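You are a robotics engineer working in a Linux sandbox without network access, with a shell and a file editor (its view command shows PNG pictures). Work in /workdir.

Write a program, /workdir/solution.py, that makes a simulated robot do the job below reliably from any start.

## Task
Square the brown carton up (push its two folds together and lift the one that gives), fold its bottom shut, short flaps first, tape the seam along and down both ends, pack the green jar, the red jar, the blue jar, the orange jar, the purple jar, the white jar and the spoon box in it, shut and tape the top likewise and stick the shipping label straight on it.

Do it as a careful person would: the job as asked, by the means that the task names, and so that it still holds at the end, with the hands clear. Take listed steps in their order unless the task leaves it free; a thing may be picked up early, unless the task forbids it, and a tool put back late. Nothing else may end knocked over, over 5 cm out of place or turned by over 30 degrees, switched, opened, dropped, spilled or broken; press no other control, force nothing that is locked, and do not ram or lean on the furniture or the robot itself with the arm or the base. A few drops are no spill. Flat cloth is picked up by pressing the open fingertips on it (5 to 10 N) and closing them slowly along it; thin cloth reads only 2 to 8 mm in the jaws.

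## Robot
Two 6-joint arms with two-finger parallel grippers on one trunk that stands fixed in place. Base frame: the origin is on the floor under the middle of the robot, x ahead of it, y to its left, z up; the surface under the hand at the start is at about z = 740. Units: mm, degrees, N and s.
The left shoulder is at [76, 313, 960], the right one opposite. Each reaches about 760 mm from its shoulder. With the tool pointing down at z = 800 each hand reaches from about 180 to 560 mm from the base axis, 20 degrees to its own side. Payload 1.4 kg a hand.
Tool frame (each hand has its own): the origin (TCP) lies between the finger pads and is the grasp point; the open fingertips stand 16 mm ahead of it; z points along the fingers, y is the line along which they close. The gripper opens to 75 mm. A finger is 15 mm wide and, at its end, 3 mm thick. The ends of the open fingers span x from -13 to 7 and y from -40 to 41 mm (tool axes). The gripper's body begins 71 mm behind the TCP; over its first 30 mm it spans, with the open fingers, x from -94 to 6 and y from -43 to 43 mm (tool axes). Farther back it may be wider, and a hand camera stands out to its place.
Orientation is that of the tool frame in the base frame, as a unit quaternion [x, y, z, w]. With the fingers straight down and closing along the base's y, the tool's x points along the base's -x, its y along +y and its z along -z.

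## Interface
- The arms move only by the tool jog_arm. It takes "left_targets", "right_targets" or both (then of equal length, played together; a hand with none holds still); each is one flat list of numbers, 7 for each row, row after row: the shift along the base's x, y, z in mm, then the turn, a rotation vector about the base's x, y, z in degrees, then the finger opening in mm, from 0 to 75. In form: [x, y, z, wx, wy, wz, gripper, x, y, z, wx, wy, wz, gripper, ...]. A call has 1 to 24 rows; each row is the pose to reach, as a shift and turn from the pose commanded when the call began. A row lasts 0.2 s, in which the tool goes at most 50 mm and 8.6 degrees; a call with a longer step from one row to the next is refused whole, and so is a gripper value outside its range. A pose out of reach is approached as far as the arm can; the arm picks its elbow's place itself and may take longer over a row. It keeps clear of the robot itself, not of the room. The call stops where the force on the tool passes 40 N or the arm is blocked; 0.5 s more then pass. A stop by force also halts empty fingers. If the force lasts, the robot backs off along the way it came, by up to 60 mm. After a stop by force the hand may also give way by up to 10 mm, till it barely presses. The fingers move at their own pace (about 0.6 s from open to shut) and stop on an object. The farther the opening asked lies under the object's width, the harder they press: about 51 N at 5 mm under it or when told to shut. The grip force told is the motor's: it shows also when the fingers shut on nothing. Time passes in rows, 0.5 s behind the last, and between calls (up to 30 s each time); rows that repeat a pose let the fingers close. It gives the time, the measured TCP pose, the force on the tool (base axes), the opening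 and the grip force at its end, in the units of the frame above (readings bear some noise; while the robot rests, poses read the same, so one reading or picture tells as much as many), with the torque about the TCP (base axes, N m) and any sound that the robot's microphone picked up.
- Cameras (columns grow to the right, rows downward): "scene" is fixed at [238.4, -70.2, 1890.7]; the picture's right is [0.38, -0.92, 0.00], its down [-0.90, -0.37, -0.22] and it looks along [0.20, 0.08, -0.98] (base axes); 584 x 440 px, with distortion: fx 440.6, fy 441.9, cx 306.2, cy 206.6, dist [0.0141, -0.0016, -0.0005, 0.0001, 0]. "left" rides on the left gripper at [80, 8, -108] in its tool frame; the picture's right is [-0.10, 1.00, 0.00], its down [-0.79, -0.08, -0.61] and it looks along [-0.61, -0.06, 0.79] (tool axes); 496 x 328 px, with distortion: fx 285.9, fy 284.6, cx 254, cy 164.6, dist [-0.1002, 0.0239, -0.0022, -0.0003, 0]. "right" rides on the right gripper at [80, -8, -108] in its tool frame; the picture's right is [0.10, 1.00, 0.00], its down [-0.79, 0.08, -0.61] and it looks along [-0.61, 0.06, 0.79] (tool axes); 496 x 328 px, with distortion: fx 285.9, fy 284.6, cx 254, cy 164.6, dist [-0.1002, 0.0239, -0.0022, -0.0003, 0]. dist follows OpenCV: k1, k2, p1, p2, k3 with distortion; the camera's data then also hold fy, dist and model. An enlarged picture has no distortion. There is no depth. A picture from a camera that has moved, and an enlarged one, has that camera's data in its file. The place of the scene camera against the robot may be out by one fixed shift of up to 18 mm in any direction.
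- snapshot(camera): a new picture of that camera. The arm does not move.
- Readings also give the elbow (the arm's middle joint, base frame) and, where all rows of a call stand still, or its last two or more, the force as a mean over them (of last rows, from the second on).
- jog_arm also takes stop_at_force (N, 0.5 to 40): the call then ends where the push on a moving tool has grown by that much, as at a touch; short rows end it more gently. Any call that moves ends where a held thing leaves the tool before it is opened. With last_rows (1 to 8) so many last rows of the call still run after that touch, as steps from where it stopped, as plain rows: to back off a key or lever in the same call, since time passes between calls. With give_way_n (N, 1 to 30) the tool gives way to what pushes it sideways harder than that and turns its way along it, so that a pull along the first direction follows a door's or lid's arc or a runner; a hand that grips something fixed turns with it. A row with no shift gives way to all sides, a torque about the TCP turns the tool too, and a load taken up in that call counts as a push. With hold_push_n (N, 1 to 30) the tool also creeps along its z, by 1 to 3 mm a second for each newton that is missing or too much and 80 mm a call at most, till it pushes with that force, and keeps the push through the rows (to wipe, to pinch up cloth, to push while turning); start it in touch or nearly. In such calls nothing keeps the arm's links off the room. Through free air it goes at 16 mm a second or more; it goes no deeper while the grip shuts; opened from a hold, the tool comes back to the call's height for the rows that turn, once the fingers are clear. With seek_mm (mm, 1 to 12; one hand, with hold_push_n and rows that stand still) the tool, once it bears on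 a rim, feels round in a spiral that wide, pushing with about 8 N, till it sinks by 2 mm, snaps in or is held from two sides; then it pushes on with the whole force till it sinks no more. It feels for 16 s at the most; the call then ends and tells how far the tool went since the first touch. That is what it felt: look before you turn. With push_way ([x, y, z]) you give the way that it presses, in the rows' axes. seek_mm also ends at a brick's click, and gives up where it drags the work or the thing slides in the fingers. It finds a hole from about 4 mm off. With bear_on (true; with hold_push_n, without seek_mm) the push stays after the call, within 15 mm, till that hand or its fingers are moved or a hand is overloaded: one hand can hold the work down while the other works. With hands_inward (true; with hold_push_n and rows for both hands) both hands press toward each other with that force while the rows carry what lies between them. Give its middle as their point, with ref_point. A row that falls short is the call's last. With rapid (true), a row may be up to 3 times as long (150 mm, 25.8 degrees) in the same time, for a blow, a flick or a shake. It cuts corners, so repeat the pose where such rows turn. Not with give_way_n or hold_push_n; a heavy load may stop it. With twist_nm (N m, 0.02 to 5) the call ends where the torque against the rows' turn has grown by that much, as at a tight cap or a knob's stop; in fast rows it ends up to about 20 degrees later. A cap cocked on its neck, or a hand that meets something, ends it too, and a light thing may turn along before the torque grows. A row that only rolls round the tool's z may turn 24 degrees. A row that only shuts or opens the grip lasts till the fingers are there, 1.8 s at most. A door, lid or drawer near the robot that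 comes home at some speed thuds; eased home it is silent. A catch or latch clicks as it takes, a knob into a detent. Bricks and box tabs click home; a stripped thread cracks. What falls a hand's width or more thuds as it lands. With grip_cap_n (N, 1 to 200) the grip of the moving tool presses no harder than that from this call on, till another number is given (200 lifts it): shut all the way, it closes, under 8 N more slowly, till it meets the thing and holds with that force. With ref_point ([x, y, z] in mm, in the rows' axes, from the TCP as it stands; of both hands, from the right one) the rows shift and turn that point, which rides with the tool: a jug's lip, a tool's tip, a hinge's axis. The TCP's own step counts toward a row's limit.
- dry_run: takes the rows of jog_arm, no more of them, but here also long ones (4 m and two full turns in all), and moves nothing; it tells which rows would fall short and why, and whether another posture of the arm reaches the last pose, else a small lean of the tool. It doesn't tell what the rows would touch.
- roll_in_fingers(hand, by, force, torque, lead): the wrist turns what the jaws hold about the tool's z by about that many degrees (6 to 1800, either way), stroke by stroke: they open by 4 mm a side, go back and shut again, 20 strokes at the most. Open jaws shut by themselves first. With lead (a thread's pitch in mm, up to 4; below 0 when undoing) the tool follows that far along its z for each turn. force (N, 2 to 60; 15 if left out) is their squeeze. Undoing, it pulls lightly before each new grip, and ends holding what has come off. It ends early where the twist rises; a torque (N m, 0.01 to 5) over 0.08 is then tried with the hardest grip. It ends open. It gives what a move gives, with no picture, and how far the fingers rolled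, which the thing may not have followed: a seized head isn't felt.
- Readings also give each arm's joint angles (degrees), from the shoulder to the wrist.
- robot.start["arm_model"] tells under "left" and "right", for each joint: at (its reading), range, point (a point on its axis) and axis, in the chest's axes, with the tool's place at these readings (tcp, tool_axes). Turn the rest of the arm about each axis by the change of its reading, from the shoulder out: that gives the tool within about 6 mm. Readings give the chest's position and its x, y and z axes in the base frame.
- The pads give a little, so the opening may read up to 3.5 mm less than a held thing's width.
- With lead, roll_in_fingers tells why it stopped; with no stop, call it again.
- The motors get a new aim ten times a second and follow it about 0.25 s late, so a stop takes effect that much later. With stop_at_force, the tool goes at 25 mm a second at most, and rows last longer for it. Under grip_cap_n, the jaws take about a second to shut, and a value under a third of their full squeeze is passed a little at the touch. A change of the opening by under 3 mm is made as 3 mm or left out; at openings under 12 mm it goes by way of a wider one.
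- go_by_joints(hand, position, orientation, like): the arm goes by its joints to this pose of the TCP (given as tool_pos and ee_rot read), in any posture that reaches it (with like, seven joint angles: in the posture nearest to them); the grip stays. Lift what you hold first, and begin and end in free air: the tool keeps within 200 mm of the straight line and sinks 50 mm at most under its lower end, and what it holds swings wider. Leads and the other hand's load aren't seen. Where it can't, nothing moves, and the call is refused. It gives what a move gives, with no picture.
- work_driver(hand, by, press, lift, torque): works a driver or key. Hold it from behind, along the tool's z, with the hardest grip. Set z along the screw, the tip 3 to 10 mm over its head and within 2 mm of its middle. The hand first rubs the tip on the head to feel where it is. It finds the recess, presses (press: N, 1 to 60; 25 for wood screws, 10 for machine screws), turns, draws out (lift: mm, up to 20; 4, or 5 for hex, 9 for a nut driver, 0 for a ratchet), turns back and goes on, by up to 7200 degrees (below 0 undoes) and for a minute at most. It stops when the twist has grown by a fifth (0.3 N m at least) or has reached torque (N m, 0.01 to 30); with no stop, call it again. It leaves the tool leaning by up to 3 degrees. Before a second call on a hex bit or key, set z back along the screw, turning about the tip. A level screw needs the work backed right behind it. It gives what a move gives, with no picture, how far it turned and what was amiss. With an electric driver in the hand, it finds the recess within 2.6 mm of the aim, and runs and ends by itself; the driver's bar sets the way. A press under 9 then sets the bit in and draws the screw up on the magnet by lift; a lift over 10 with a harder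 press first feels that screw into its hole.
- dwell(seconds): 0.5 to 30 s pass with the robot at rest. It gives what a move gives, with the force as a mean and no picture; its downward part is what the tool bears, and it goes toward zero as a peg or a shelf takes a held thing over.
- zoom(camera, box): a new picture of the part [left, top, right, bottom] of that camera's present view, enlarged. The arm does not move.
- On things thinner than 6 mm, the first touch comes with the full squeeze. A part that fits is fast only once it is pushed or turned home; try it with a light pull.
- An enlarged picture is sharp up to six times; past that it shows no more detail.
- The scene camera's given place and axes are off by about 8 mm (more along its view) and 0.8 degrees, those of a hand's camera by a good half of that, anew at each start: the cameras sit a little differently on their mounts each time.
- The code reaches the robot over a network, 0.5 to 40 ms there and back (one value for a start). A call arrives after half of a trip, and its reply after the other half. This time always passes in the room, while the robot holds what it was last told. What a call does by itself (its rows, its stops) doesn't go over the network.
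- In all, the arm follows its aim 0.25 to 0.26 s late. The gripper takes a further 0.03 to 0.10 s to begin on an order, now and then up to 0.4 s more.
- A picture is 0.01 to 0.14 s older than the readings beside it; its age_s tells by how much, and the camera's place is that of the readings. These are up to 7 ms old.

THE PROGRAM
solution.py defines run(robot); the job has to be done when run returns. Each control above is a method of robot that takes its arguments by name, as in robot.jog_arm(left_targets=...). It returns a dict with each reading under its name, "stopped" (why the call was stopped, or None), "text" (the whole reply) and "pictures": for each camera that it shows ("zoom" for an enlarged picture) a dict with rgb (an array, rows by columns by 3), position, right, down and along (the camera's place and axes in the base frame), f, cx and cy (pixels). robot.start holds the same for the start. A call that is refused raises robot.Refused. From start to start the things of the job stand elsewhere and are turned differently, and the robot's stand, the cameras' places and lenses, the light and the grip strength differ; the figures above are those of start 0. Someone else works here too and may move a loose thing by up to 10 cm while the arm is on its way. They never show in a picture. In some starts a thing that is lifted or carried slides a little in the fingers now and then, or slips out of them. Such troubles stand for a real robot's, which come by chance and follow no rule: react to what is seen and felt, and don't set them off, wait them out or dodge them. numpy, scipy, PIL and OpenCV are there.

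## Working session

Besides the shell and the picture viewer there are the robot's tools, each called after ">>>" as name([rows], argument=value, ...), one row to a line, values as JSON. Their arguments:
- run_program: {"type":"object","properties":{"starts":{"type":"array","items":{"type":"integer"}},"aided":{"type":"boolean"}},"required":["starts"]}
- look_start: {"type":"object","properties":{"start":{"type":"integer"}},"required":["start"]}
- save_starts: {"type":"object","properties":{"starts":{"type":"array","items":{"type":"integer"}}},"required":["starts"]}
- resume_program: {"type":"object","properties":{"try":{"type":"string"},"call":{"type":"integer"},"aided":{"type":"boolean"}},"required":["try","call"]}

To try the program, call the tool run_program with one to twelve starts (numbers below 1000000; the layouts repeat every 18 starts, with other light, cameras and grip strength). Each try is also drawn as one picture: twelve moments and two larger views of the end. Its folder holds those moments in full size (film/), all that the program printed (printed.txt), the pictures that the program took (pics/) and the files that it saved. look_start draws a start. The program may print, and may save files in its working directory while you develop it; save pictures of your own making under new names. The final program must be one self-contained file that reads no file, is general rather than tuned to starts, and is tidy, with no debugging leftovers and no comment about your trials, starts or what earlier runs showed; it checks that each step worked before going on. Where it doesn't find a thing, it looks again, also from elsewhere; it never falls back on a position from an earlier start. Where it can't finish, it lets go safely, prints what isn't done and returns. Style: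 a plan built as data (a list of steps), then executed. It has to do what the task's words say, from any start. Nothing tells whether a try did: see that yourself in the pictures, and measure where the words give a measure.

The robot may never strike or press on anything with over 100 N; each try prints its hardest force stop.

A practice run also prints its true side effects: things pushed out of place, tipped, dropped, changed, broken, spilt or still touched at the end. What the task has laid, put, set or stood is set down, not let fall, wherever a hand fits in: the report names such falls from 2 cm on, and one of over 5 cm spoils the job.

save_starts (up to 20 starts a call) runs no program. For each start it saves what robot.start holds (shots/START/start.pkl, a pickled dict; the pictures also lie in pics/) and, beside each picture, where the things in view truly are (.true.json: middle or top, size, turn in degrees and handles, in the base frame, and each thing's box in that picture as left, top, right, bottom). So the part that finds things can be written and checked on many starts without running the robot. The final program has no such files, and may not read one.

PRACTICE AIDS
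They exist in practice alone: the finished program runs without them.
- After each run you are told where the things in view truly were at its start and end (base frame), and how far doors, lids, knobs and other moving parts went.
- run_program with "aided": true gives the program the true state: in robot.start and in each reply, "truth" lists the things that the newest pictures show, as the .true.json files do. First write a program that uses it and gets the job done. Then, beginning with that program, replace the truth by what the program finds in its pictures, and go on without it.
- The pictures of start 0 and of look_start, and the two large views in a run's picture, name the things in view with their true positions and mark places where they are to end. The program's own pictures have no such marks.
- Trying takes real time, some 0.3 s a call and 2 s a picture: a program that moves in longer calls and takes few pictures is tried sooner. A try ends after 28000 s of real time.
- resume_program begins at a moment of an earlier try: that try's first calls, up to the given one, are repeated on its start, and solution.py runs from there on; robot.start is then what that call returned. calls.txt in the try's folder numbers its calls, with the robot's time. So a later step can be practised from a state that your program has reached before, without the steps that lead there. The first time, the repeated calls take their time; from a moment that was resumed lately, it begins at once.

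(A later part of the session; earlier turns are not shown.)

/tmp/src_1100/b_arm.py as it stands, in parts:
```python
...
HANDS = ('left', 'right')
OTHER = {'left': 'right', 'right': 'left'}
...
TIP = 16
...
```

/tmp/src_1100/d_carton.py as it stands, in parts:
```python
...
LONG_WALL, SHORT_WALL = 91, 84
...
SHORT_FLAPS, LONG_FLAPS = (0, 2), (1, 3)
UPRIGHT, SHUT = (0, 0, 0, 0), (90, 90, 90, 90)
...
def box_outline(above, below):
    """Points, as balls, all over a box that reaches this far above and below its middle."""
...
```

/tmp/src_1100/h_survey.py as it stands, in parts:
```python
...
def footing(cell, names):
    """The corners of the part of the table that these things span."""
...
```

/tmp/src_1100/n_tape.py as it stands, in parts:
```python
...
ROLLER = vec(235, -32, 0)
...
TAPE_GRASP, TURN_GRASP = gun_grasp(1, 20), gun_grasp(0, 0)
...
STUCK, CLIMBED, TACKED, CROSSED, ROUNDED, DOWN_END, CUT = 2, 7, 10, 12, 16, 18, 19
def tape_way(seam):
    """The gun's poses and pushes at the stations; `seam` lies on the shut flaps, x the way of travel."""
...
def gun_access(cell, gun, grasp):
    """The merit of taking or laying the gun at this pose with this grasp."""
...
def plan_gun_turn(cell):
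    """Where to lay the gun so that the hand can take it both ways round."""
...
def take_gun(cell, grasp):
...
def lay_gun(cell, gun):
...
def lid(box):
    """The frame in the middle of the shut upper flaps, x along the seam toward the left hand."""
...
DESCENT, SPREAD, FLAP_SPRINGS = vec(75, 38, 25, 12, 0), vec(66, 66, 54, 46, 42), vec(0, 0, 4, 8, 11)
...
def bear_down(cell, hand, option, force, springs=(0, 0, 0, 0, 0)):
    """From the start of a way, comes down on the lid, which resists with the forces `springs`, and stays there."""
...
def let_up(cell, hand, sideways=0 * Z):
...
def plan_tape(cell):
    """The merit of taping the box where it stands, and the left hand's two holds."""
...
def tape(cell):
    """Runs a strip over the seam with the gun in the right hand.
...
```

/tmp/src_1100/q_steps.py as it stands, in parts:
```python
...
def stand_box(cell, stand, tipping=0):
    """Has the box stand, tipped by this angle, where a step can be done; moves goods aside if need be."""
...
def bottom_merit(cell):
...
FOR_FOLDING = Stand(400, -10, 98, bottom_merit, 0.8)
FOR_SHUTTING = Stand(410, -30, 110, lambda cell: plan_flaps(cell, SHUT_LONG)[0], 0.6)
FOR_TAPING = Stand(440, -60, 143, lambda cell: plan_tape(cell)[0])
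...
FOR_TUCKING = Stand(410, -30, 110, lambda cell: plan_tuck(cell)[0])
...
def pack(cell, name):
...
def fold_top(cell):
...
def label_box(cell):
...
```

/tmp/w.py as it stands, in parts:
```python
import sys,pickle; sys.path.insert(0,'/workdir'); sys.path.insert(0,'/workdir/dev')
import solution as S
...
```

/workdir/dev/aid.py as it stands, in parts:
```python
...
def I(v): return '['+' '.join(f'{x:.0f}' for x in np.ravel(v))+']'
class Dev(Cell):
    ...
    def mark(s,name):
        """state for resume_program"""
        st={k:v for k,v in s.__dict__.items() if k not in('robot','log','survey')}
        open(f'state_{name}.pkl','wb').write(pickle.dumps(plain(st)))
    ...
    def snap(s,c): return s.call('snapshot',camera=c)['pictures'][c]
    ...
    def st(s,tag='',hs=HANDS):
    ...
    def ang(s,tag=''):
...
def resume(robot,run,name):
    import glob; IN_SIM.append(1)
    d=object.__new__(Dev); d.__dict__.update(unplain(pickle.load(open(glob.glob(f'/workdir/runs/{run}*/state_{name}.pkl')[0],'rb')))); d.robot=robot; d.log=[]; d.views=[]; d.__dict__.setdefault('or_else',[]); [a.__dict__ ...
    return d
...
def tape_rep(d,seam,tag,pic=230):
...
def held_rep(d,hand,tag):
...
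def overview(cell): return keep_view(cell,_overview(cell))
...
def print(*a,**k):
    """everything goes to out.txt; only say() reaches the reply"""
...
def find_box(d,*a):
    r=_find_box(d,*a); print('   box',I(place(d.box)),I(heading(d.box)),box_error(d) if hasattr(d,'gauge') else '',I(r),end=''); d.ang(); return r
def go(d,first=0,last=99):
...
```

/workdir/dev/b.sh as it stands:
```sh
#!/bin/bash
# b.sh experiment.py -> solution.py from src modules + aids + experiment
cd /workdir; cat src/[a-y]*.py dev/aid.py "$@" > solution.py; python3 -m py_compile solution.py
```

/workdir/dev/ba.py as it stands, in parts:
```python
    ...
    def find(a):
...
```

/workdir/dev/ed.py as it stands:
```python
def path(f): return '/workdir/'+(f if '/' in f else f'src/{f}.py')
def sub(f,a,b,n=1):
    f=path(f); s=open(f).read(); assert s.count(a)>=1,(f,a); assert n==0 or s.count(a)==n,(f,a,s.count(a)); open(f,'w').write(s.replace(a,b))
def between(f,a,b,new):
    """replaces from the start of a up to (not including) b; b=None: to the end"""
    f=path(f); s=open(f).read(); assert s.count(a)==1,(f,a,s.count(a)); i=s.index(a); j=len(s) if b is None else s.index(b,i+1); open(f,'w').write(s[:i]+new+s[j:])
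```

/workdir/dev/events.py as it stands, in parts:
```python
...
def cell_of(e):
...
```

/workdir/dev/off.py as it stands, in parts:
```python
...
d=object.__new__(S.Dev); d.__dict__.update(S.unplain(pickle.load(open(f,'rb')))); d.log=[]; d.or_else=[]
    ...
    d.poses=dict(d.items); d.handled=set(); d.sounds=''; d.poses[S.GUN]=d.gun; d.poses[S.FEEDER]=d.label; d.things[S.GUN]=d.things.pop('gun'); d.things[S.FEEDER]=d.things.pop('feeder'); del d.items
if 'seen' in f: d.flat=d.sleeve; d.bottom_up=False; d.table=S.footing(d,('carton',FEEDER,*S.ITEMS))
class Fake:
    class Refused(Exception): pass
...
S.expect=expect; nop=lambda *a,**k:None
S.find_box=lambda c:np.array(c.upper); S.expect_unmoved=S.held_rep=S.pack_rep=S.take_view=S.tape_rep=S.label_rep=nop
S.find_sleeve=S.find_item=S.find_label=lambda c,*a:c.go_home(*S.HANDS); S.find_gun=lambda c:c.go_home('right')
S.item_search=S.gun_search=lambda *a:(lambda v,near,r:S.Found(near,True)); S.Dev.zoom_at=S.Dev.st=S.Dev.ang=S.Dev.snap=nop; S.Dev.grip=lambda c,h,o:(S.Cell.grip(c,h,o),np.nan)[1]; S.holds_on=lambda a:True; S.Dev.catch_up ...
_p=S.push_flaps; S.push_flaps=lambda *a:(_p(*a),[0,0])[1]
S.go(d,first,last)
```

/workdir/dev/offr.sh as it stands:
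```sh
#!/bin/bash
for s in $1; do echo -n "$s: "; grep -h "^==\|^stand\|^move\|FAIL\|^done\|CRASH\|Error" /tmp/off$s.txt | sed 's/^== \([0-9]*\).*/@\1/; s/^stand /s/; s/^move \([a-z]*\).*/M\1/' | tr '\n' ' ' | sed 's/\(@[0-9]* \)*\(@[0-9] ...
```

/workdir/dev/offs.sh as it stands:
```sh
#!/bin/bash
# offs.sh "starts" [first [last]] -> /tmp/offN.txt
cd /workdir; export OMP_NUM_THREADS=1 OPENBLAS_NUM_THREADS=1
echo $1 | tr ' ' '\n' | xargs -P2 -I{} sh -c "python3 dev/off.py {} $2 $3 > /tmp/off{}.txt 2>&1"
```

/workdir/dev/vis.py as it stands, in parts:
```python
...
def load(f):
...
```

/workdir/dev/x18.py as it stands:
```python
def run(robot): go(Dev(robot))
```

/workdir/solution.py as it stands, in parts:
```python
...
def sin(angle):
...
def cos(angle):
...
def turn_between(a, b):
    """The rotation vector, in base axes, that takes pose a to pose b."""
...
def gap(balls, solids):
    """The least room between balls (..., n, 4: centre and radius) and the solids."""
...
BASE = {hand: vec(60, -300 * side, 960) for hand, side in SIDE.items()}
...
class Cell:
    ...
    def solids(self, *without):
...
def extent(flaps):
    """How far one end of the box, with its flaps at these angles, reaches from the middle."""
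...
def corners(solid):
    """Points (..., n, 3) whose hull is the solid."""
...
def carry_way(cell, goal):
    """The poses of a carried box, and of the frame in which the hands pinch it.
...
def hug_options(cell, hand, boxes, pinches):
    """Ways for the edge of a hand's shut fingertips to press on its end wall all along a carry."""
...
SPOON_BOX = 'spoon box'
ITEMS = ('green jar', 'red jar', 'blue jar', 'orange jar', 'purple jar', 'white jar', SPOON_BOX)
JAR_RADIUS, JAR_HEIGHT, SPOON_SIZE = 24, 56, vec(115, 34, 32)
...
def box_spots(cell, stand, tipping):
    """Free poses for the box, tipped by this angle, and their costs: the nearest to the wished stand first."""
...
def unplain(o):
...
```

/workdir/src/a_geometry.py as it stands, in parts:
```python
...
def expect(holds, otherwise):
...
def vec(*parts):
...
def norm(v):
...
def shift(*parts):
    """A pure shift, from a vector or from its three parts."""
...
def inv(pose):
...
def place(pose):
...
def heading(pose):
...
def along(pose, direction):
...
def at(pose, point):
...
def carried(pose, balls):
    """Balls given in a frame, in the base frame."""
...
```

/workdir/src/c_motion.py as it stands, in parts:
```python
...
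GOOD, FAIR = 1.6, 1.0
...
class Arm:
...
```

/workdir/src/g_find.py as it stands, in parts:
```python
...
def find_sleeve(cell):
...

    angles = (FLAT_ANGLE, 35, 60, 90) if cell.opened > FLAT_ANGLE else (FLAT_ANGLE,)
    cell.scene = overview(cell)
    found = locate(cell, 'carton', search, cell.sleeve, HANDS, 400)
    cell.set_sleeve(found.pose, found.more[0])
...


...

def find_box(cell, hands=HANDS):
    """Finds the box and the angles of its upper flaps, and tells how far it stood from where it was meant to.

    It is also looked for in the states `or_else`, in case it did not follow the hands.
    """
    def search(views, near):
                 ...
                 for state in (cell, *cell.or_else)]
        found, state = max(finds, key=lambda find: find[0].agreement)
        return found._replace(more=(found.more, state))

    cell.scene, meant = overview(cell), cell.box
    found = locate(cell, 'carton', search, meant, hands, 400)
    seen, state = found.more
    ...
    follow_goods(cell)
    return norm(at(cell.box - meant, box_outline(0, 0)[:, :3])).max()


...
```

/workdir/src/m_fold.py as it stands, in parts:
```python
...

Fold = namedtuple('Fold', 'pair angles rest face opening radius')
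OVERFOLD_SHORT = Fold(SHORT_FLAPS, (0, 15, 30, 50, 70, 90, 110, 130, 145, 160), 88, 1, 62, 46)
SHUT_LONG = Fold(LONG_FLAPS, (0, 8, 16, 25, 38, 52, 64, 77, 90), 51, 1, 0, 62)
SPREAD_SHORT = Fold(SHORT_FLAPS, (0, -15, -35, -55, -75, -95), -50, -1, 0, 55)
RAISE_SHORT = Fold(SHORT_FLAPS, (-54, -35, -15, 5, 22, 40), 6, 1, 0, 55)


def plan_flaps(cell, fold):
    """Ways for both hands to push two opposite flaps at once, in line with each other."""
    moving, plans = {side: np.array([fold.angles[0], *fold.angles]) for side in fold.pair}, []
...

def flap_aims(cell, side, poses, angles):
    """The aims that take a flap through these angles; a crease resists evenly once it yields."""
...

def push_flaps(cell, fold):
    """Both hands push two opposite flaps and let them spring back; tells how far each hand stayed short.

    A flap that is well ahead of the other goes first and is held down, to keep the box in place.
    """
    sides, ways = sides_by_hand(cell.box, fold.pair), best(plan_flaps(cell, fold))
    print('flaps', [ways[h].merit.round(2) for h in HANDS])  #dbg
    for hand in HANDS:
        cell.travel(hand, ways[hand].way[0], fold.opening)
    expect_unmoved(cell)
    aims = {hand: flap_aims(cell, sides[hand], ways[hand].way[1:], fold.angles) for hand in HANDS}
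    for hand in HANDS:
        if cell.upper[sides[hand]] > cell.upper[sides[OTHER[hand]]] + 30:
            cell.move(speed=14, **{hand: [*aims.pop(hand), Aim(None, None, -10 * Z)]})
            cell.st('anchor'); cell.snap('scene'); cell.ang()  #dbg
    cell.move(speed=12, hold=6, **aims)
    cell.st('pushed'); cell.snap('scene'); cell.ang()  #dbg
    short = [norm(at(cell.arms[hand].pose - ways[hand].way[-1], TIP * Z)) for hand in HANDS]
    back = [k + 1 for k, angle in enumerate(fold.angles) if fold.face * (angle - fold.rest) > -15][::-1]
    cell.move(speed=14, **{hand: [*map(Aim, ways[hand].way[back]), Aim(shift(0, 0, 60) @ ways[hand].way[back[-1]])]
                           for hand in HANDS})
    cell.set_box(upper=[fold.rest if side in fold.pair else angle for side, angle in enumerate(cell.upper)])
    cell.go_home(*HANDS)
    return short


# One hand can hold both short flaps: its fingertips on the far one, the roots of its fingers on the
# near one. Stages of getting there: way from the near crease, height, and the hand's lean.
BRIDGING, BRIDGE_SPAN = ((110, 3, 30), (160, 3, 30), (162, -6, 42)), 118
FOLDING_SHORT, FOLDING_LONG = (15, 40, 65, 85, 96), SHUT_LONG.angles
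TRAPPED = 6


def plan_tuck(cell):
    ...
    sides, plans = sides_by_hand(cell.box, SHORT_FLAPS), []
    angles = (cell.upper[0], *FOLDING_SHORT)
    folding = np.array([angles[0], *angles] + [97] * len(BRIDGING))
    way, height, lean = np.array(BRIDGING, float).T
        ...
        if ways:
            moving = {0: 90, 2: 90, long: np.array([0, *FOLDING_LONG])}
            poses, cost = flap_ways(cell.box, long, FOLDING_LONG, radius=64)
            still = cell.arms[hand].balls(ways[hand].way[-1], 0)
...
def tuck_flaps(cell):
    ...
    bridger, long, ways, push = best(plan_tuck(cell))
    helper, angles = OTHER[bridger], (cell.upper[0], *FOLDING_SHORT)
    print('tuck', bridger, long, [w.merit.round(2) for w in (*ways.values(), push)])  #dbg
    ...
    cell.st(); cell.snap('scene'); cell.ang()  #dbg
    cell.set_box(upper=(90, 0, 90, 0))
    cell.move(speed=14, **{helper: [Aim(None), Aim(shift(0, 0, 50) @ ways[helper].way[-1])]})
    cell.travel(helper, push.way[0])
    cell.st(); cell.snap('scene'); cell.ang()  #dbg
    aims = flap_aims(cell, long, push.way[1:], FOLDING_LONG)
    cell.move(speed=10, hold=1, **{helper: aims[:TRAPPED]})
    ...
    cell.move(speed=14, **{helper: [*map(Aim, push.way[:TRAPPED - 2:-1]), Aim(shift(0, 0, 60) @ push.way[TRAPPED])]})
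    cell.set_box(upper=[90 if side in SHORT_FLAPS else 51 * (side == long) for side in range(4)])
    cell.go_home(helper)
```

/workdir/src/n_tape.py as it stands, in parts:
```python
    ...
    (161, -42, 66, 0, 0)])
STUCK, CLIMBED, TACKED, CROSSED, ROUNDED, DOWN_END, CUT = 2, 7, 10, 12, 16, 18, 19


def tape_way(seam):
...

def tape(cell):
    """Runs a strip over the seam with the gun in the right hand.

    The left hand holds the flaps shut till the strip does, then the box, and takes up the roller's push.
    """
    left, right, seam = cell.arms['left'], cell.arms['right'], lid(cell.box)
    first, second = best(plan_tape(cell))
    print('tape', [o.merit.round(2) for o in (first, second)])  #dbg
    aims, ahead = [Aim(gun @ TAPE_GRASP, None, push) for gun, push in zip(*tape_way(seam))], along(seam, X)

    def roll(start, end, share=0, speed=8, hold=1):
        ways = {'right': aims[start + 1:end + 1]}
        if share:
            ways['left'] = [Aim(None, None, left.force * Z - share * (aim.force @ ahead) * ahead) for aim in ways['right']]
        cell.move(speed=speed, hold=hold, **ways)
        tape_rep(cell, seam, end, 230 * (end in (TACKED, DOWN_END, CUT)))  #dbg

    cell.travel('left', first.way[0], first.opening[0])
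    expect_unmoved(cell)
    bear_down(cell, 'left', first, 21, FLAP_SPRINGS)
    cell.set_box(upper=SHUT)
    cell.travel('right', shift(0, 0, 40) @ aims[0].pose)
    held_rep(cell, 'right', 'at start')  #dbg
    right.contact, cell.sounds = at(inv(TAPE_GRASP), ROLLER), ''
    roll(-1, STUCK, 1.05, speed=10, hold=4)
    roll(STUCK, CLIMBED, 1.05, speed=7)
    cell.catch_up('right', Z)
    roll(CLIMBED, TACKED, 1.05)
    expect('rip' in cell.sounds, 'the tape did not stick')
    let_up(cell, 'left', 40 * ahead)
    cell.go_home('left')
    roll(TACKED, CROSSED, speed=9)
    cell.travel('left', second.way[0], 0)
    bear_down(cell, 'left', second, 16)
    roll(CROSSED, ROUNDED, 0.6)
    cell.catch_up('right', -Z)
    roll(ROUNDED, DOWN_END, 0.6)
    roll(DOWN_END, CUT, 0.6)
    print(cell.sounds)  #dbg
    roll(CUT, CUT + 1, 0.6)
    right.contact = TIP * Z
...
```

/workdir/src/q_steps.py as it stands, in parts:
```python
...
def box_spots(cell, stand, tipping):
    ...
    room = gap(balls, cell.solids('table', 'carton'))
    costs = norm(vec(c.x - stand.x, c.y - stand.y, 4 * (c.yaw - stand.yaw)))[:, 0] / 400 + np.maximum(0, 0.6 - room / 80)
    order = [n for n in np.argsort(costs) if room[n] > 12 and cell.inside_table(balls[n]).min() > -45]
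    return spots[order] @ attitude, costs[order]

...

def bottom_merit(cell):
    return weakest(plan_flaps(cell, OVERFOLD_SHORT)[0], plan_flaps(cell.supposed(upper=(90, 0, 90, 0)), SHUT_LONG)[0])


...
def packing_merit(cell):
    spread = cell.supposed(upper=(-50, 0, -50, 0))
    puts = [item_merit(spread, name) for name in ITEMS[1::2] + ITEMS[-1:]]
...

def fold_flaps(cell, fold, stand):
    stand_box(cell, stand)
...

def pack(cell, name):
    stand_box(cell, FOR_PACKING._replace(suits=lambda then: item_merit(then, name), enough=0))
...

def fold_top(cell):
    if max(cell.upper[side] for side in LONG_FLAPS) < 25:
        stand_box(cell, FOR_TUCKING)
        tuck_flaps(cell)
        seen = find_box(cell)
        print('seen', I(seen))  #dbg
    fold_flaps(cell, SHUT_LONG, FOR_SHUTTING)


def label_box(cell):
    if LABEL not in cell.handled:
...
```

```bash
cd /workdir; cat > /tmp/e.py <<'E'
import sys; sys.path.insert(0,'/workdir/dev')
from ed import *
between('n_tape','def tape(cell):',None,'''def tape(cell):
    """Runs a strip over the seam with the gun in the right hand, and tells whether it went down the far end.

    The left hand holds the flaps shut till the strip does, then the box, and takes up the roller's push.
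    """
    left, right, start = cell.arms['left'], cell.arms['right'], cell.box
    first, second = best(plan_tape(cell))
    ahead = along(lid(start), X)
    print('tape', [o.merit.round(2) for o in (first, second)])  #dbg

    def roll(station, end, share=0, speed=8, hold=1):
        seam = lid(cell.box)
        guns, pushes = (part[station + 1:end + 1] for part in tape_way(seam))
        ways = {'right': [Aim(gun @ TAPE_GRASP, None, push) for gun, push in zip(guns, pushes)]}
        if share:
            ways['left'] = [Aim(None, None, left.force * Z - share * (push @ ahead) * ahead) for push in pushes]
        cell.move(speed=speed, hold=hold, **ways)
        tape_rep(cell, seam, end, 230 * (end in (TACKED, DOWN_END, CUT)))  #dbg
        return at(inv(seam) @ right.pose, right.contact)

    cell.travel('left', first.way[0], first.opening[0])
    expect_unmoved(cell)
    bear_down(cell, 'left', first, 21, FLAP_SPRINGS)
    cell.or_else = [cell.supposed()]
    cell.set_box(upper=SHUT)
    cell.travel('right', shift(0, 0, 40) @ tape_way(lid(start))[0][0] @ TAPE_GRASP)
    held_rep(cell, 'right', 'at start')  #dbg
    right.contact, cell.sounds = at(inv(TAPE_GRASP), ROLLER), ''
    slid = roll(-1, STUCK, 0.7, speed=10, hold=4)[0] - ON_FIRST_END
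    if abs(slid) > 10:
        cell.set_box(shift(slid * ahead) @ cell.box)
        roll(STUCK - 1, STUCK, 0.7, hold=4)
    roll(STUCK, CLIMBED, 0.7, speed=7)
    cell.catch_up('right', Z)
    expect('rip' in cell.sounds, 'the tape did not stick')
    roll(CLIMBED, TACKED, 0.7)
    let_up(cell, 'left', 40 * ahead)
    cell.go_home('left')
    roll(TACKED, CROSSED, speed=9)
    second = second._replace(way=shift(place(cell.box - start)) @ second.way)
    cell.travel('left', second.way[0], 0)
    bear_down(cell, 'left', second, 16)
    for station in (CROSSED, *[ROUNDED - 3] * 4):
        if roll(station, ROUNDED, 0.6)[2] < -3:
            break
        cell.set_box(shift(14 * ahead) @ cell.box)
    cell.catch_up('right', -Z)
    depth = -roll(ROUNDED, DOWN_END, 0.6)[2]
    roll(DOWN_END, CUT, 0.6)
    roll(CUT, CUT + 1, 0.6)
    right.contact = TIP * Z
    let_up(cell, 'left')
    cell.go_home('left')
    cell.move(speed=15, right=Aim(shift(0, 0, 110) @ right.aim))
    expect('snap' in cell.sounds, 'the tape was not cut')
    expect(depth > 36, 'the tape did not go down the far end')
''')
sub('n_tape','''    """Runs a strip over the seam with the gun in the right hand, and tells whether it went down the far end.''','''    """Runs a strip over the seam with the gun in the right hand, feeling for the box's two ends.''')
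sub('n_tape','''DOWN_END, CUT = 2, 7, 10, 12, 16, 18, 19
''','''DOWN_END, CUT = 2, 7, 10, 12, 16, 18, 19
ON_FIRST_END = -117
''')
E
python3 /tmp/e.py; dev/b.sh dev/x18.py; cat /tmp/w.py | head -30; cat > /tmp/w5.py <<'E'
from w import *
import time
out=[]; S.print=lambda *a,**k:out.append(a[0])
for k,e in enumerate(E):
    c=cell_of(e); c.upper=tuple(c.upper); c.lower=tuple(c.lower); out.clear(); c.or_else=[]
    if abs(e['mid'][2]-place(c.box)[2])>12 or c.upper[1]<40 or c.upper[3]<40: continue
    f=[box_search(c.supposed(upper=u))(e['views'],c.box,22) for u in (SHUT,(88,51,88,51))]
    print(k,e['run'][9:],e['n'],c.upper,e['angles'] if e['angles'] is None else I(e['angles']),[int(x.agreement) for x in f],I(f[1].more),*out)
E
cd /tmp; python3 w5.py
```

```text
import sys,pickle; sys.path.insert(0,'/workdir'); sys.path.insert(0,'/workdir/dev')
import solution as S
from events import *
E=unplain(pickle.load(open('/tmp/events.pkl','rb')))
def edge_map(view,sigma=1.2,eps=0.03):
    down,right=np.gradient(view.tints()*np.float32([1,1,4]),axis=(0,1))
    e=((right+1j*down)**2).sum(-1)
    b=cv2.GaussianBlur(np.dstack([e.real,e.imag,np.abs(e)]).astype('float32'),(0,0),sigma)
    return b[...,:2]/(b[...,2:]+eps**2)
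if __name__=='__main__':
    ims=[]
    for e in E[int(sys.argv[1])::int(sys.argv[2])][:3]:
        for v in e['views']:
            m=edge_map(v); z=m[...,0]+1j*m[...,1]
            hsv=np.dstack([(np.angle(z)/np.pi*90)%180,np.full(z.shape,255),255*np.abs(z)]).astype('uint8')
            ims+= [cv2.cvtColor(hsv,cv2.COLOR_HSV2RGB)]
        ims.append(np.uint8(np.clip(v.rgb*1.3,0,255)))
    cv2.imwrite('/workdir/pics/m.png',np.vstack([np.hstack(ims[i:i+3]) for i in range(0,len(ims),3)])[...,::-1])
2 1 325 (88, 51, 88, 51) [92 49 91 48] [3165, 3732] [88 47 88 46] <box 0.37 skew 2> <box 0.53 skew 4>
3 1 347 (88, 51, 88, 51) [90 49 91 48] [2683, 3159] [87 50 88 44] <box 0.40 skew -2> <box 0.54 skew -2>
4 1 464 (90, 90, 90, 90) [90 90 91 90] [2566, 2528] [94 50 91 92] <box 0.42 skew -3> <box 0.40 skew -1>
5 1 486 (90, 90, 90, 90) [90 90 90 90] [3309, 3393] [88 71 88 75] <box 0.51 skew -2> <box 0.49 skew -2>
6 1 508 (90, 90, 90, 90) [90 90 90 90] [3382, 3339] [90 86 90 88] <box 0.50 skew -2> <box 0.47 skew -2>
7 1 530 (90, 90, 90, 90) None [4338, 4393] [83 50 83 69] <box 0.54 skew -2> <box 0.54 skew -2>
14 1 885 (90, 51, 90, 51) [89 48 89 51] [2553, 3092] [90 48 88 50] <box 0.37 skew 1> <box 0.61 skew 2>
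15 1 908 (90, 51, 90, 51) [89 48 89 51] [2179, 2588] [90 49 92 50] <box 0.40 skew 2> <box 0.57 skew 3>
16 1 993 (90, 90, 90, 90) [90 90 90 90] [1369, 1335] [85 24 86 64] <box 0.48 skew 2> <box 0.42 skew 2>
19 4 352 (88, 51, 88, 51) [90 49 90 48] [2974, 3587] [88 52 90 46] <box 0.48 skew 2> <box 0.61 skew 3>
20 4 374 (88, 51, 88, 51) [90 49 90 48] [2333, 2842] [91 49 86 44] <box 0.43 skew 1> <box 0.56 skew 1>
21 4 476 (90, 90, 90, 90) [90 90 90 90] [1709, 1767] [88 54 88 72] <box 0.52 skew 2> <box 0.50 skew 2>
22 4 506 (90, 90, 90, 90) None [2143, 1100] [90 44 79 56] <box 0.61 skew 2> <box 0.16 skew 0>
28 12 331 (88, 51, 88, 51) [91 49 90 48] [3013, 3606] [90 51 88 46] <box 0.43 skew 0> <box 0.59 skew 3>
29 12 353 (88, 51, 88, 51) [91 48 90 48] [2969, 3547] [90 49 87 44] <box 0.41 skew 1> <box 0.59 skew 2>
30 12 441 (90, 90, 90, 90) [91 90 90 90] [2248, 2276] [88 54 98 72] <box 0.51 skew 2> <box 0.48 skew 2>
31 12 471 (90, 90, 90, 90) None [2385, 868] [85 52 88 52] <box 0.67 skew 2> <box 0.06 skew -2>
36 14 332 (88, 51, 88, 51) [89 49 90 48] [2943, 3521] [92 47 91 47] <box 0.46 skew -2> <box 0.58 skew -2>
37 14 354 (88, 51, 88, 51) [88 49 90 48] [3255, 3887] [90 48 90 47] <box 0.39 skew -2> <box 0.61 skew -2>
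38 14 445 (90, 90, 90, 90) [90 90 90 90] [2324, 2408] [86 54 96 72] <box 0.52 skew -1> <box 0.50 skew -1>
39 14 467 (90, 90, 90, 90) None [4273, 4340] [79 54 84 77] <box 0.52 skew -2> <box 0.54 skew -2>
48 15 372 (88, 51, 88, 51) [90 49 89 48] [3249, 3814] [93 50 87 47] <box 0.42 skew -0> <box 0.58 skew -0>
49 15 394 (88, 51, 88, 51) [90 49 89 48] [3238, 3833] [90 49 87 48] <box 0.38 skew -2> <box 0.62 skew -2>
50 15 491 (90, 90, 90, 90) [90 90 90 90] [2357, 2384] [97 55 87 72] <box 0.54 skew -1> <box 0.50 skew -2>
51 15 513 (90, 90, 90, 90) None [4067, 4301] [86 74 86 72] <box 0.57 skew 1> <box 0.64 skew -0>
57 16 319 (88, 51, 88, 51) [88 48 89 48] [2310, 2822] [88 44 88 50] <box 0.45 skew 0> <box 0.57 skew -0>
58 16 341 (88, 51, 88, 51) [88 48 89 48] [2296, 2890] [90 47 89 48] <box 0.39 skew -2> <box 0.59 skew 0>
59 16 433 (90, 90, 90, 90) [90 90 90 90] [1835, 1778] [88 56 88 72] <box 0.48 skew 0> <box 0.44 skew 1>
63 17 362 (88, 51, 88, 51) [91 48 90 48] [3564, 4265] [89 47 88 46] <box 0.47 skew 2> <box 0.61 skew 2>
64 17 384 (88, 51, 88, 51) [91 48 90 48] [2952, 3521] [91 48 87 45] <box 0.41 skew -0> <box 0.58 skew 0>
65 17 487 (90, 90, 90, 90) [91 90 91 90] [2416, 2374] [88 57 88 72] <box 0.47 skew -0> <box 0.43 skew 0>
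66 17 509 (90, 90, 90, 90) None [2988, 3068] [84 52 80 68] <box 0.58 skew 0> <box 0.59 skew 0>
75 17 916 (90, 51, 90, 51) [87 48 -50 51] [2688, 3618] [94 50 -38 50] <box 0.41 skew 0> <box 0.64 skew -0>
76 17 939 (90, 51, 90, 51) [87 48 -32 51] [2164, 2945] [88 48 -32 46] <box 0.34 skew 0> <box 0.60 skew -1>
77 17 1026 (90, 90, 90, 90) [90 89 6 89] [2052, 2401] [98 93 6 92] <box 0.47 skew -1> <box 0.60 skew -1>
```

```bash
cd /workdir; cat > /tmp/e.py <<'E'
import sys; sys.path.insert(0,'/workdir/dev')
from ed import *
sub('g_find','''key=lambda find: find[0].agreement)
        return found._replace''','''key=lambda find: find[0].agreement * (1.11 if find[1] is cell else 1))
        return found._replace''')
sub('g_find','''    """Finds the box and the angles of its upper flaps, and tells how far it stood from where it was meant to.
''','''    """Finds the box and the angles of its upper flaps.
''')
sub('g_find','''def find_box(cell, hands=HANDS):''','''def find_box(cell):''')
sub('g_find','''    cell.scene, meant = overview(cell), cell.box
    found = locate(cell, 'carton', search, meant, hands, 400)''','''    cell.scene = overview(cell)
    found = locate(cell, 'carton', search, cell.box, HANDS, 400)''')
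sub('g_find','''    return norm(at(cell.box - meant, box_outline(0, 0)[:, :3])).max()
''','')
sub('dev/aid.py','''if hasattr(d,'gauge') else '',I(r),end='')''','''if hasattr(d,'gauge') else '',end='')''')
sub('c_motion','''        self.poses, self.packed, self.handled, self.sounds = {}, [], set(), \'\'''','''        self.poses, self.packed, self.handled, self.taped, self.sounds = {}, [], set(), set(), \'\'''')
sub('n_tape','''    expect(depth > 36, 'the tape did not go down the far end')
''','''    expect(depth > 36, 'the tape did not go down the far end')
    cell.taped.add(cell.bottom_up)
''')
between('m_fold','def plan_flaps(cell, fold):','def flap_aims(','''def fold_angles(cell, fold):
    """The angles of a fold, beginning where the flap stands that has the longer way."""
    behind = fold.face * min(fold.face * cell.upper[side] for side in fold.pair)
    return np.r_[behind, fold.face * np.maximum(fold.face * np.array(fold.angles), fold.face * behind + 2)]


def plan_flaps(cell, fold):
    """Ways for both hands to push two opposite flaps at once, in line with each other."""
    angles, plans = fold_angles(cell, fold), []
    moving = {side: np.r_[angles[0], angles] for side in fold.pair}
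    for offset in (0, -35, 35):
        options = {}
        for hand, side in sides_by_hand(cell.box, fold.pair).items():
            poses, cost = flap_ways(cell.box, side, angles, offset if side < 2 else -offset,
                                    fold.face, fold.opening, fold.radius)
            options[hand] = flap_options(cell, hand, poses, fold.opening, cost, moving, [side])
        score, ways = cell.pair(**options)
        plans.append((score - abs(offset) / 300, ways))
        if score > GOOD:
            break
    return top(plans)


''')
between('m_fold','Fold = namedtuple(','def fold_angles','''Fold = namedtuple('Fold', 'pair angles rest face opening radius')
OVERFOLD_SHORT = Fold(SHORT_FLAPS, (15, 30, 50, 70, 90, 110, 130, 145, 160), 88, 1, 62, 46)
SHUT_LONG = Fold(LONG_FLAPS, (8, 16, 25, 38, 52, 64, 77, 90), 49, 1, 0, 62)
SPREAD_SHORT = Fold(SHORT_FLAPS, (-15, -35, -55, -75, -95), -50, -1, 0, 55)
RAISE_SHORT = Fold(SHORT_FLAPS, (-35, -15, 5, 22, 40), 4, 1, 0, 55)
TUCK_SHORT = Fold(SHORT_FLAPS, (15, 40, 65, 85, 96), 90, 1, 0, 55)


''')
between('m_fold','def push_flaps(cell, fold):','# One hand can hold both','''def push_flaps(cell, fold):
    """Both hands push two opposite flaps and let them spring back.

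    A long flap that is well ahead of the other goes first and is held down, to keep the box in place.
    """
    sides, ways, angles = sides_by_hand(cell.box, fold.pair), best(plan_flaps(cell, fold)), fold_angles(cell, fold)
    print('flaps', [ways[h].merit.round(2) for h in HANDS])  #dbg
    for hand in HANDS:
        cell.travel(hand, ways[hand].way[0], fold.opening)
    expect_unmoved(cell)
    cell.ang('before')  #dbg
    aims = {hand: flap_aims(cell, sides[hand], ways[hand].way[1:], angles) for hand in HANDS}
    for hand in HANDS:
        if fold is SHUT_LONG and cell.upper[sides[hand]] > cell.upper[sides[OTHER[hand]]] + 30:
            cell.move(speed=14, **{hand: [*aims.pop(hand), Aim(None, None, -10 * Z)]})
            cell.st('anchor'); cell.snap('scene'); cell.ang()  #dbg
    cell.move(speed=12, hold=6, **aims)
    cell.st('pushed'); cell.snap('scene'); cell.ang()  #dbg
    back = 1 + np.flatnonzero(fold.face * (angles - fold.rest) > -15)[::-1]
    cell.move(speed=14, **{hand: [*map(Aim, ways[hand].way[back]), Aim(shift(0, 0, 60) @ ways[hand].way[back[-1]])]
                           for hand in HANDS})
    cell.set_box(upper=[fold.rest if side in fold.pair else angle for side, angle in enumerate(cell.upper)])
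    cell.go_home(*HANDS)


''')
sub('m_fold','''FOLDING_SHORT, FOLDING_LONG = (15, 40, 65, 85, 96), SHUT_LONG.angles
TRAPPED = 6
''','''TRAPPED = 6
''')
sub('m_fold','''    angles = (cell.upper[0], *FOLDING_SHORT)
    folding = np.array([angles[0], *angles] + [97] * len(BRIDGING))''','''    angles, shutting = fold_angles(cell, TUCK_SHORT), fold_angles(cell, SHUT_LONG)
    folding = np.r_[angles[0], angles, [97] * len(BRIDGING)]''')
sub('m_fold','''long: np.array([0, *FOLDING_LONG])}
            poses, cost = flap_ways(cell.box, long, FOLDING_LONG, radius=64)''','''long: np.r_[shutting[0], shutting]}
            poses, cost = flap_ways(cell.box, long, shutting, radius=64)''')
sub('m_fold','''OTHER[bridger], (cell.upper[0], *FOLDING_SHORT)''','''OTHER[bridger], fold_angles(cell, TUCK_SHORT)''')
sub('m_fold','''    cell.set_box(upper=(90, 0, 90, 0))
''','''    cell.set_box(upper=folded(cell, TUCK_SHORT))
''')
sub('m_fold','''push.way[1:], FOLDING_LONG)''','''push.way[1:], fold_angles(cell, SHUT_LONG))''')
sub('m_fold','''    cell.set_box(upper=[90 if side in SHORT_FLAPS else 51 * (side == long) for side in range(4)])''','''    cell.set_box(upper=folded(cell, SHUT_LONG._replace(pair=[long])))''')
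sub('m_fold','''    cell.set_box(upper=[fold.rest if side in fold.pair else angle for side, angle in enumerate(cell.upper)])''','''    cell.set_box(upper=folded(cell, fold))''')
sub('m_fold','''def plan_flaps(cell, fold):''','''def folded(cell, fold):
    """How the upper flaps should stand after a fold."""
    return [fold.rest if side in fold.pair else angle for side, angle in enumerate(cell.upper)]


def plan_flaps(cell, fold):''')
between('q_steps','def fold_flaps(cell, fold, stand):','def pack(cell, name):','''def lag(cell, fold):
    """By how many degrees the flaps stand short of where a fold should leave them."""
    return max(fold.face * (fold.rest - cell.upper[side]) for side in fold.pair)


def fold_flaps(cell, fold, stand, slack=15):
    if lag(cell, fold) > slack:
        stand_box(cell, stand)
        push_flaps(cell, fold)
        find_box(cell)
    expect(lag(cell, fold) <= slack, 'the flaps did not go as far as they should')


def long_flaps_open(cell):
    return max(cell.upper[side] for side in LONG_FLAPS) < 28


def fold_bottom(cell):
    if long_flaps_open(cell):
        fold_flaps(cell, OVERFOLD_SHORT, FOR_FOLDING, 7)
    fold_flaps(cell, SHUT_LONG, FOR_SHUTTING)


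def fetch_gun(cell):
    """Takes the gun for taping, after turning it on the table if it lies the wrong way for that."""
    find_gun(cell)
    if gun_access(cell, cell.poses[GUN], TAPE_GRASP) < 0.3:
        spot = best(plan_gun_turn(cell))
        print('gun turn', plan_gun_turn(cell)[0], I(place(spot)), I(heading(spot)))  #dbg
        take_gun(cell, TURN_GRASP)
        lay_gun(cell, spot)
        find_gun(cell)
    take_gun(cell, TAPE_GRASP)


def tape_seam(cell):
    if cell.bottom_up not in cell.taped or cell.upper != SHUT:
        stand_box(cell, FOR_TAPING)
        fetch_gun(cell)
        tape(cell)
        lay_gun(cell, cell.poses[GUN])
        cell.go_home('right')
        find_box(cell)
    expect(cell.upper == SHUT, 'the tape does not hold the flaps shut')


''')
between('q_steps','def fold_top(cell):','def label_box(','''def fold_top(cell):
    if long_flaps_open(cell):
        stand_box(cell, FOR_TUCKING)
        tuck_flaps(cell)
        find_box(cell)
    expect(lag(cell, TUCK_SHORT) < 30 and not long_flaps_open(cell), 'the short flaps are not under a long one')
    fold_flaps(cell, SHUT_LONG, FOR_SHUTTING)


''')
sub('q_steps','''plan_flaps(cell.supposed(upper=(90, 0, 90, 0)), SHUT_LONG)[0])''','''plan_flaps(then, SHUT_LONG)[0])''')
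sub('q_steps','''def bottom_merit(cell):
''','''def bottom_merit(cell):
    then = cell.supposed(upper=folded(cell, OVERFOLD_SHORT))
''')
sub('q_steps','''upper=(-50, 0, -50, 0))''','''upper=folded(cell, SPREAD_SHORT))''')
sub('q_steps','''    costs = norm(vec(c.x - stand.x, c.y - stand.y, 4 * (c.yaw - stand.yaw)))[:, 0] / 400 + np.maximum(0, 0.6 - room / 80)
    order = [n for n in np.argsort(costs) if room[n] > 12 and cell.inside_table(balls[n]).min() > -45]
''','''    walls = carried(spots @ attitude, box_outline(LONG_WALL / 2, LONG_WALL / 2))
    overhang = np.maximum(0, 8 - cell.inside_table(walls).min(-1))
    costs = (norm(vec(c.x - stand.x, c.y - stand.y, 4 * (c.yaw - stand.yaw)))[:, 0] / 400
             + np.maximum(0, 0.6 - room / 80) + overhang / 40)
    order = [n for n in np.argsort(costs) if room[n] > 12 and overhang[n] < 40]
''')
sub('dev/off.py','''class Fake:''','''if not hasattr(d,'taped'):
    d.taped=set(); pts=np.vstack([d.points(n) for n in (S.FEEDER,*S.ITEMS) if n in d.things])[:,:2]
    d.table=np.array([(pickle.load(open('/workdir/dev/edges.pkl','rb'))[int(start)%18],pts[:,1].min()),pts.max(0)+25]) if first==3 else np.array([(pickle.load(open('/workdir/dev/edges.pkl','rb'))[int(start)%18],d.table[0,1]),d.table[1]+25])
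d.upper=tuple(d.upper); d.lower=tuple(d.lower)
class Fake:''')
sub('dev/off.py','''d.bottom_up=False; d.table=S.footing(d,('carton',FEEDER,*S.ITEMS))''','''d.bottom_up=False''')
sub('dev/off.py','''S.find_box=lambda c:np.array(c.upper);''','''S.find_box=lambda c:setattr(c,'or_else',[]);''')
sub('dev/off.py','''_p=S.push_flaps; S.push_flaps=lambda *a:(_p(*a),[0,0])[1]
''','')
sub('dev/aid.py','''d.__dict__.setdefault('or_else',[]);''','''d.__dict__.setdefault('taped',set());''')
sub('dev/aid.py','''if k not in('robot','log','survey')}''','''if k not in('robot','log','survey')}; st['or_else']=[]''')
E
python3 /tmp/e.py; dev/b.sh dev/x18.py; time dev/offs.sh "0 2 3 5 7 8 9 10"; dev/offr.sh "0 2 3 5 7 8 9 10"
```

```text
0: @4 s1.85 @6 s1.8 @7 s1.28 s1.26 @11 Mblue @12 Morange @13 Mpurple @15 Mspoon @17 s1.12 1.54 @18 s1.48 @20 done [] 
 139 cpu 80
2: @4 s1.74 @6 s1.7 @7 s2.08 s2.06 s1.51 @11 Mblue @12 FAILED 12 pack the orange jar ['the orange jar is out of reach'] 
 134 cpu 41
3: @3 Mblue @4 Mpurple s1.02 s1.3 @6 s1.48 @7 s1.88 s2.03 s1.38 @15 Mspoon @17 s1.32 @18 s-inf FAILED 18 tape the top ['there is no room for the carton'] 
 140 cpu 99
5: @4 s1.6 @6 s1.91 @7 s0.94 s1.35 @9 Mgreen @12 Morange @13 Mpurple @14 Mwhite @17 s1.47 @18 s-inf FAILED 18 tape the top ['there is no room for the carton'] 
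 140 cpu 109
7: @3 Mblue @4 Mwhite Mpurple s2.03 s1.6 @6 s1.7 @7 s2.17 s2.15 s1.42 @17 s1.08 1.55 @18 s1.8 @20 done [] 
 140 cpu 110
8: @4 s1.33 @6 s1.58 @7 s2.16 s2.14 s1.52 @12 Morange @15 Mspoon @17 s1.54 @18 s-inf FAILED 18 tape the top ['there is no room for the carton'] 
 140 cpu 85
9: @4 s1.54 @6 s-inf FAILED 6 tape the bottom ['there is no room for the carton'] 
 137 cpu 23
10: @4 s1.05 s1.7 @6 s-inf FAILED 6 tape the bottom ['there is no room for the carton'] 
 138 cpu 34
real	5m9.251s
user	9m35.849s
sys	0m5.039s
```

```bash
cd /workdir; (dev/offs.sh "1 4 6 11 12 13 14 15 16 17" > /dev/null 2>&1 &) ; cat > dev/st.py <<'E'
"""load(start,step) -> offline cell; draw(cells) -> pics/m.png"""
import sys,glob,pickle,time; sys.path.insert(0,'/workdir')
from solution import *
import solution as S
def load(s,k,run=None):
    f=glob.glob(f'/workdir/runs/{run}_start{s}/state_{k}.pkl')[0] if run else f'/tmp/off{s}/state_{k}.pkl'
    d=object.__new__(Dev); d.__dict__.update(unplain(pickle.load(open(f,'rb')))); d.log=[]; d.name=f'{s}@{k}'; return d
def px(p): return np.int32(np.stack([(620-p[...,1])/2.6,(900-p[...,0])/2.6],-1))
def plot(d,marks=(),boxes=()):
    im=np.full((320,470,3),255,'uint8'); cv2.rectangle(im,tuple(px(d.table[0]).tolist()),tuple(px(d.table[1]).tolist()),(225,225,225),-1)
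    col={'carton':(60,120,170),GUN:(0,0,220),FEEDER:(90,70,60),'board':(200,200,160),'clutter':(220,170,120),'robot':(120,120,120),'green jar':(0,160,0),'red jar':(0,0,200),'blue jar':(220,80,0),'orange jar':(0,140,255),'purple jar':(160,0,130),'white jar':(170,170,170),SPOON_BOX:(0,210,230)}
    for n,ss in d.things.items():
        for s in ss:
            if n in col:
                c=corners(s); c=c[c[:,2]>700] if n=='board' else c
                cv2.polylines(im,[cv2.convexHull(px(c))],True,col[n],1+(n in ITEMS))
    for b in BASE.values(): cv2.circle(im,tuple(px(b).tolist()),4,(0,0,0),-1)
    for B in boxes: cv2.polylines(im,[cv2.convexHull(px(carried(B,box_outline(45,45))))],True,(0,160,0),1)
    for p,yaw,c in marks:
        a=px(np.asarray(p,float)); b=px(np.asarray(p,float)[:2]+12*vec(cos(yaw),sin(yaw))); cv2.line(im,tuple(a.tolist()),tuple(b.tolist()),c,1)
    cv2.putText(im,d.name,(5,20),0,0.6,(0,0,0),2); return im
def draw(ims,cols=3):
    ims=list(ims)+[np.full_like(ims[0],255)]*(-len(ims)%cols)
    cv2.imwrite('/workdir/pics/m.png',np.vstack([np.hstack(ims[i:i+cols]) for i in range(0,len(ims),cols)]))
E
cat > /tmp/t3.py <<'E'
import sys; sys.path.insert(0,'/workdir/dev')
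from st import *
ims=[]
for s,k in((3,18),(5,18),(8,18),(9,6),(10,6)):
    d=load(s,k); spots,costs=box_spots(d,FOR_TAPING,0); B=[]; print(d.name,len(spots),I(place(d.box)),I(heading(d.box)))
    while len(spots) and len(B)<8:
        B.append(spots[0]); t=plan_tape(d.supposed(box=spots[0]))[0]; boxes,pinches=carry_way(d,spots[0]); swept=carried(boxes,box_outline(extent(d.upper),extent(d.lower))); room=gap(swept,d.solids('table','carton'))
        h=[hug_options(d,hand,boxes,pinches) for hand in HANDS]
        print('  ',I(place(spots[0])[:2]),I(heading(spots[0])),round(costs[0],2),'tape',round(t,2),'room',I(room.min()),[(len(o),round(float(o[0].merit),2) if o else None) for o in h])
        other = norm(place(spots) - place(spots[0])) + 3 * norm(turn_between(spots, spots[0])) > 45
        spots, costs = spots[other], costs[other]
    ims.append(plot(d,boxes=B[:2]))
draw(ims)
E
python3 /tmp/t3.py
```

```text
3@18 439 [420 100 789] [110]
   [420 40] [151] 0.29 tape 1.49 room [39] [(11, 2.14), (0, None)]
   [420 60] [135] 0.34 tape -inf room [37] [(15, 2.21), (2, 2.12)]
   [420 40] [167] 0.35 tape 1.54 room [43] [(0, None), (0, None)]
   [400 60] [159] 0.35 tape -inf room [43] [(5, 1.57), (0, None)]
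   [440 20] [143] 0.36 tape -inf room [35] [(17, 2.18), (0, None)]
   [400 80] [143] 0.36 tape -inf room [45] [(10, 2.16), (1, 1.48)]
   [440 20] [159] 0.38 tape 1.61 room [38] [(9, 1.98), (0, None)]
   [360 80] [151] 0.41 tape -inf room [42] [(0, None), (1, 1.47)]
5@18 843 [440 -20 789] [110]
   [460 -60] [143] 0.05 tape 1.95 room [106] [(21, 2.19), (0, None)]
   [460 -100] [135] 0.14 tape 1.8 room [75] [(27, 2.21), (0, None)]
   [460 -100] [151] 0.14 tape 1.95 room [70] [(11, 2.02), (0, None)]
   [480 -40] [135] 0.14 tape 1.47 room [116] [(31, 2.22), (0, None)]
   [460 -20] [151] 0.14 tape 1.96 room [133] [(16, 2.17), (0, None)]
   [460 -60] [127] 0.17 tape -inf room [116] [(31, 2.23), (2, 1.95)]
   [460 -60] [159] 0.17 tape 1.95 room [118] [(1, 0.69), (0, None)]
   [500 -60] [151] 0.17 tape 1.91 room [94] [(27, 2.2), (0, None)]
8@18 1004 [420 -20 789] [110]
   [440 -40] [143] 0.05 tape 1.95 room [43] [(18, 2.19), (0, None)]
   [460 -60] [151] 0.09 tape 1.95 room [36] [(20, 2.16), (0, None)]
   [400 -40] [151] 0.14 tape -inf room [48] [(7, 2.03), (0, None)]
   [400 -40] [135] 0.14 tape -inf room [49] [(15, 2.19), (4, 2.15)]
   [460 -20] [135] 0.14 tape -inf room [56] [(31, 2.21), (1, 1.07)]
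   [420 -60] [159] 0.17 tape 1.73 room [39] [(0, None), (0, None)]
   [440 0] [151] 0.17 tape 1.97 room [67] [(13, 2.16), (0, None)]
   [380 -20] [143] 0.18 tape -inf room [70] [(11, 2.14), (2, 2.13)]
9@6 477 [360 60 860] [90]
   [460 40] [151] 0.27 tape 1.6 room [18] [(25, 2.2), (0, None)]
   [480 20] [159] 0.29 tape -inf room [16] [(26, 2.2), (0, None)]
   [480 60] [143] 0.32 tape -inf room [31] [(27, 2.21), (1, 1.95)]
   [440 60] [159] 0.34 tape -inf room [36] [(17, 2.19), (0, None)]
   [460 40] [167] 0.35 tape -inf room [29] [(11, 2.1), (0, None)]
   [420 80] [143] 0.35 tape -inf room [53] [(17, 2.18), (5, 2.14)]
   [400 40] [167] 0.36 tape -inf room [27] [(0, None), (0, None)]
   [460 80] [135] 0.36 tape -inf room [48] [(25, 2.21), (5, 2.16)]
10@6 502 [360 60 860] [90]
   [440 40] [159] 0.3 tape 1.15 room [19] [(19, 2.19), (0, None)]
   [420 60] [151] 0.33 tape -inf room [33] [(15, 2.19), (2, 1.99)]
   [440 80] [143] 0.35 tape -inf room [45] [(21, 2.19), (4, 2.14)]
   [360 40] [127] 0.36 tape -inf room [48] [(18, 2.19), (18, 2.22)]
   [400 40] [167] 0.36 tape -inf room [24] [(0, None), (0, None)]
   [360 60] [143] 0.37 tape -inf room [47] [(15, 2.17), (9, 2.18)]
   [380 60] [159] 0.37 tape -inf room [41] [(10, 2.12), (1, 1.99)]
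   [400 80] [135] 0.37 tape -inf room [53] [(18, 2.19), (11, 2.19)]
```

View /workdir/pics/m.png

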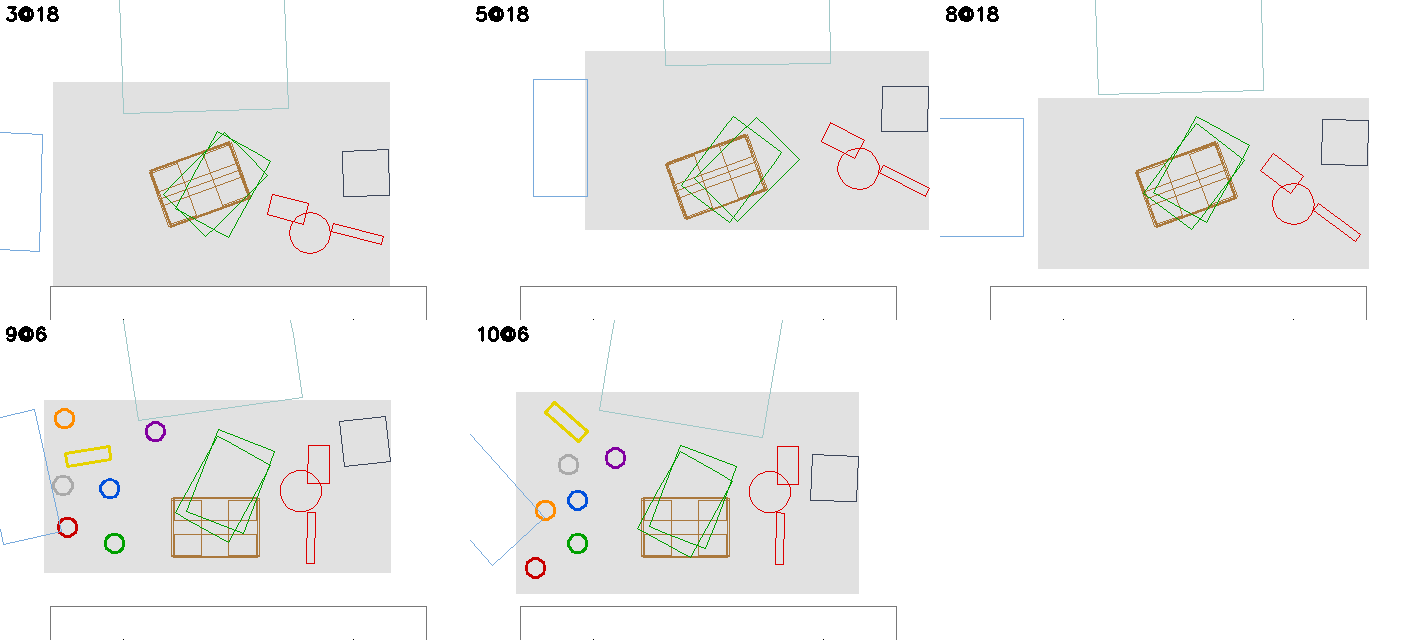

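```bash
cd /workdir; sleep 200; dev/offr.sh "1 4 6 11 12 13 14 15 16 17"; pgrep -f off.py | wc -l
```

```text
1: @4 s1.41 @6 s1.65 @7 s2.18 s2.16 s1.51 @9 Mgreen @13 Mpurple @14 Mwhite @17 s1.22 1.56     if not attempt(d,step): say('FAILED',k,step.name,getattr(d,'troubles',[])); return TypeError: 'NoneType' object is not subscriptable CRASH 17 ^^^^^^^^^^^^^^ TypeError: 'NoneType' object is not subscriptable 
 141 cpu 66
4: @4 s1.8 @6 s1.87 @7 s1.05 s1.11 @11 Mblue @12 Morange @15 Mspoon @17 s1.13 1.53 @18 s-inf FAILED 18 tape the top ['there is no room for the carton'] 
 141 cpu 67
6: @4 s1.43 @6 s1.97 @7 s2.14 s2.11 s1.47 @9 Mgreen @13 Mpurple @15 Mspoon @17 s1.26 1.6 @18 s1.53 @20 done [] 
 155 cpu 67
11: @3 FAILED 3 square the carton up ['there is no room for the hands'] 
 102 cpu 0
12: @4 s1.62 @6 s1.75 @7 s2.16 s2.05 s1.44 @15 Mspoon @17 s1.1 1.53 @18 s1.29 @19 FAILED 19 stick the label on ['there is no room for the hands'] 
 141 cpu 71
13: @3 Mblue @4 Mgreen s1.17 @6 s-inf FAILED 6 tape the bottom ['there is no room for the carton'] 
 139 cpu 62
14: @4 s1.21 @6 s-inf FAILED 6 tape the bottom ['there is no room for the carton'] 
 139 cpu 32
15: 16: 17: @4 s1.75 s1.64 @6 s1.87 @7 s1.07 s1.47 @11 Mblue @17 s1.52 @18 s1.12 @19 s1.4 1.76 @20 done [] 
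 141 cpu 88
5
```

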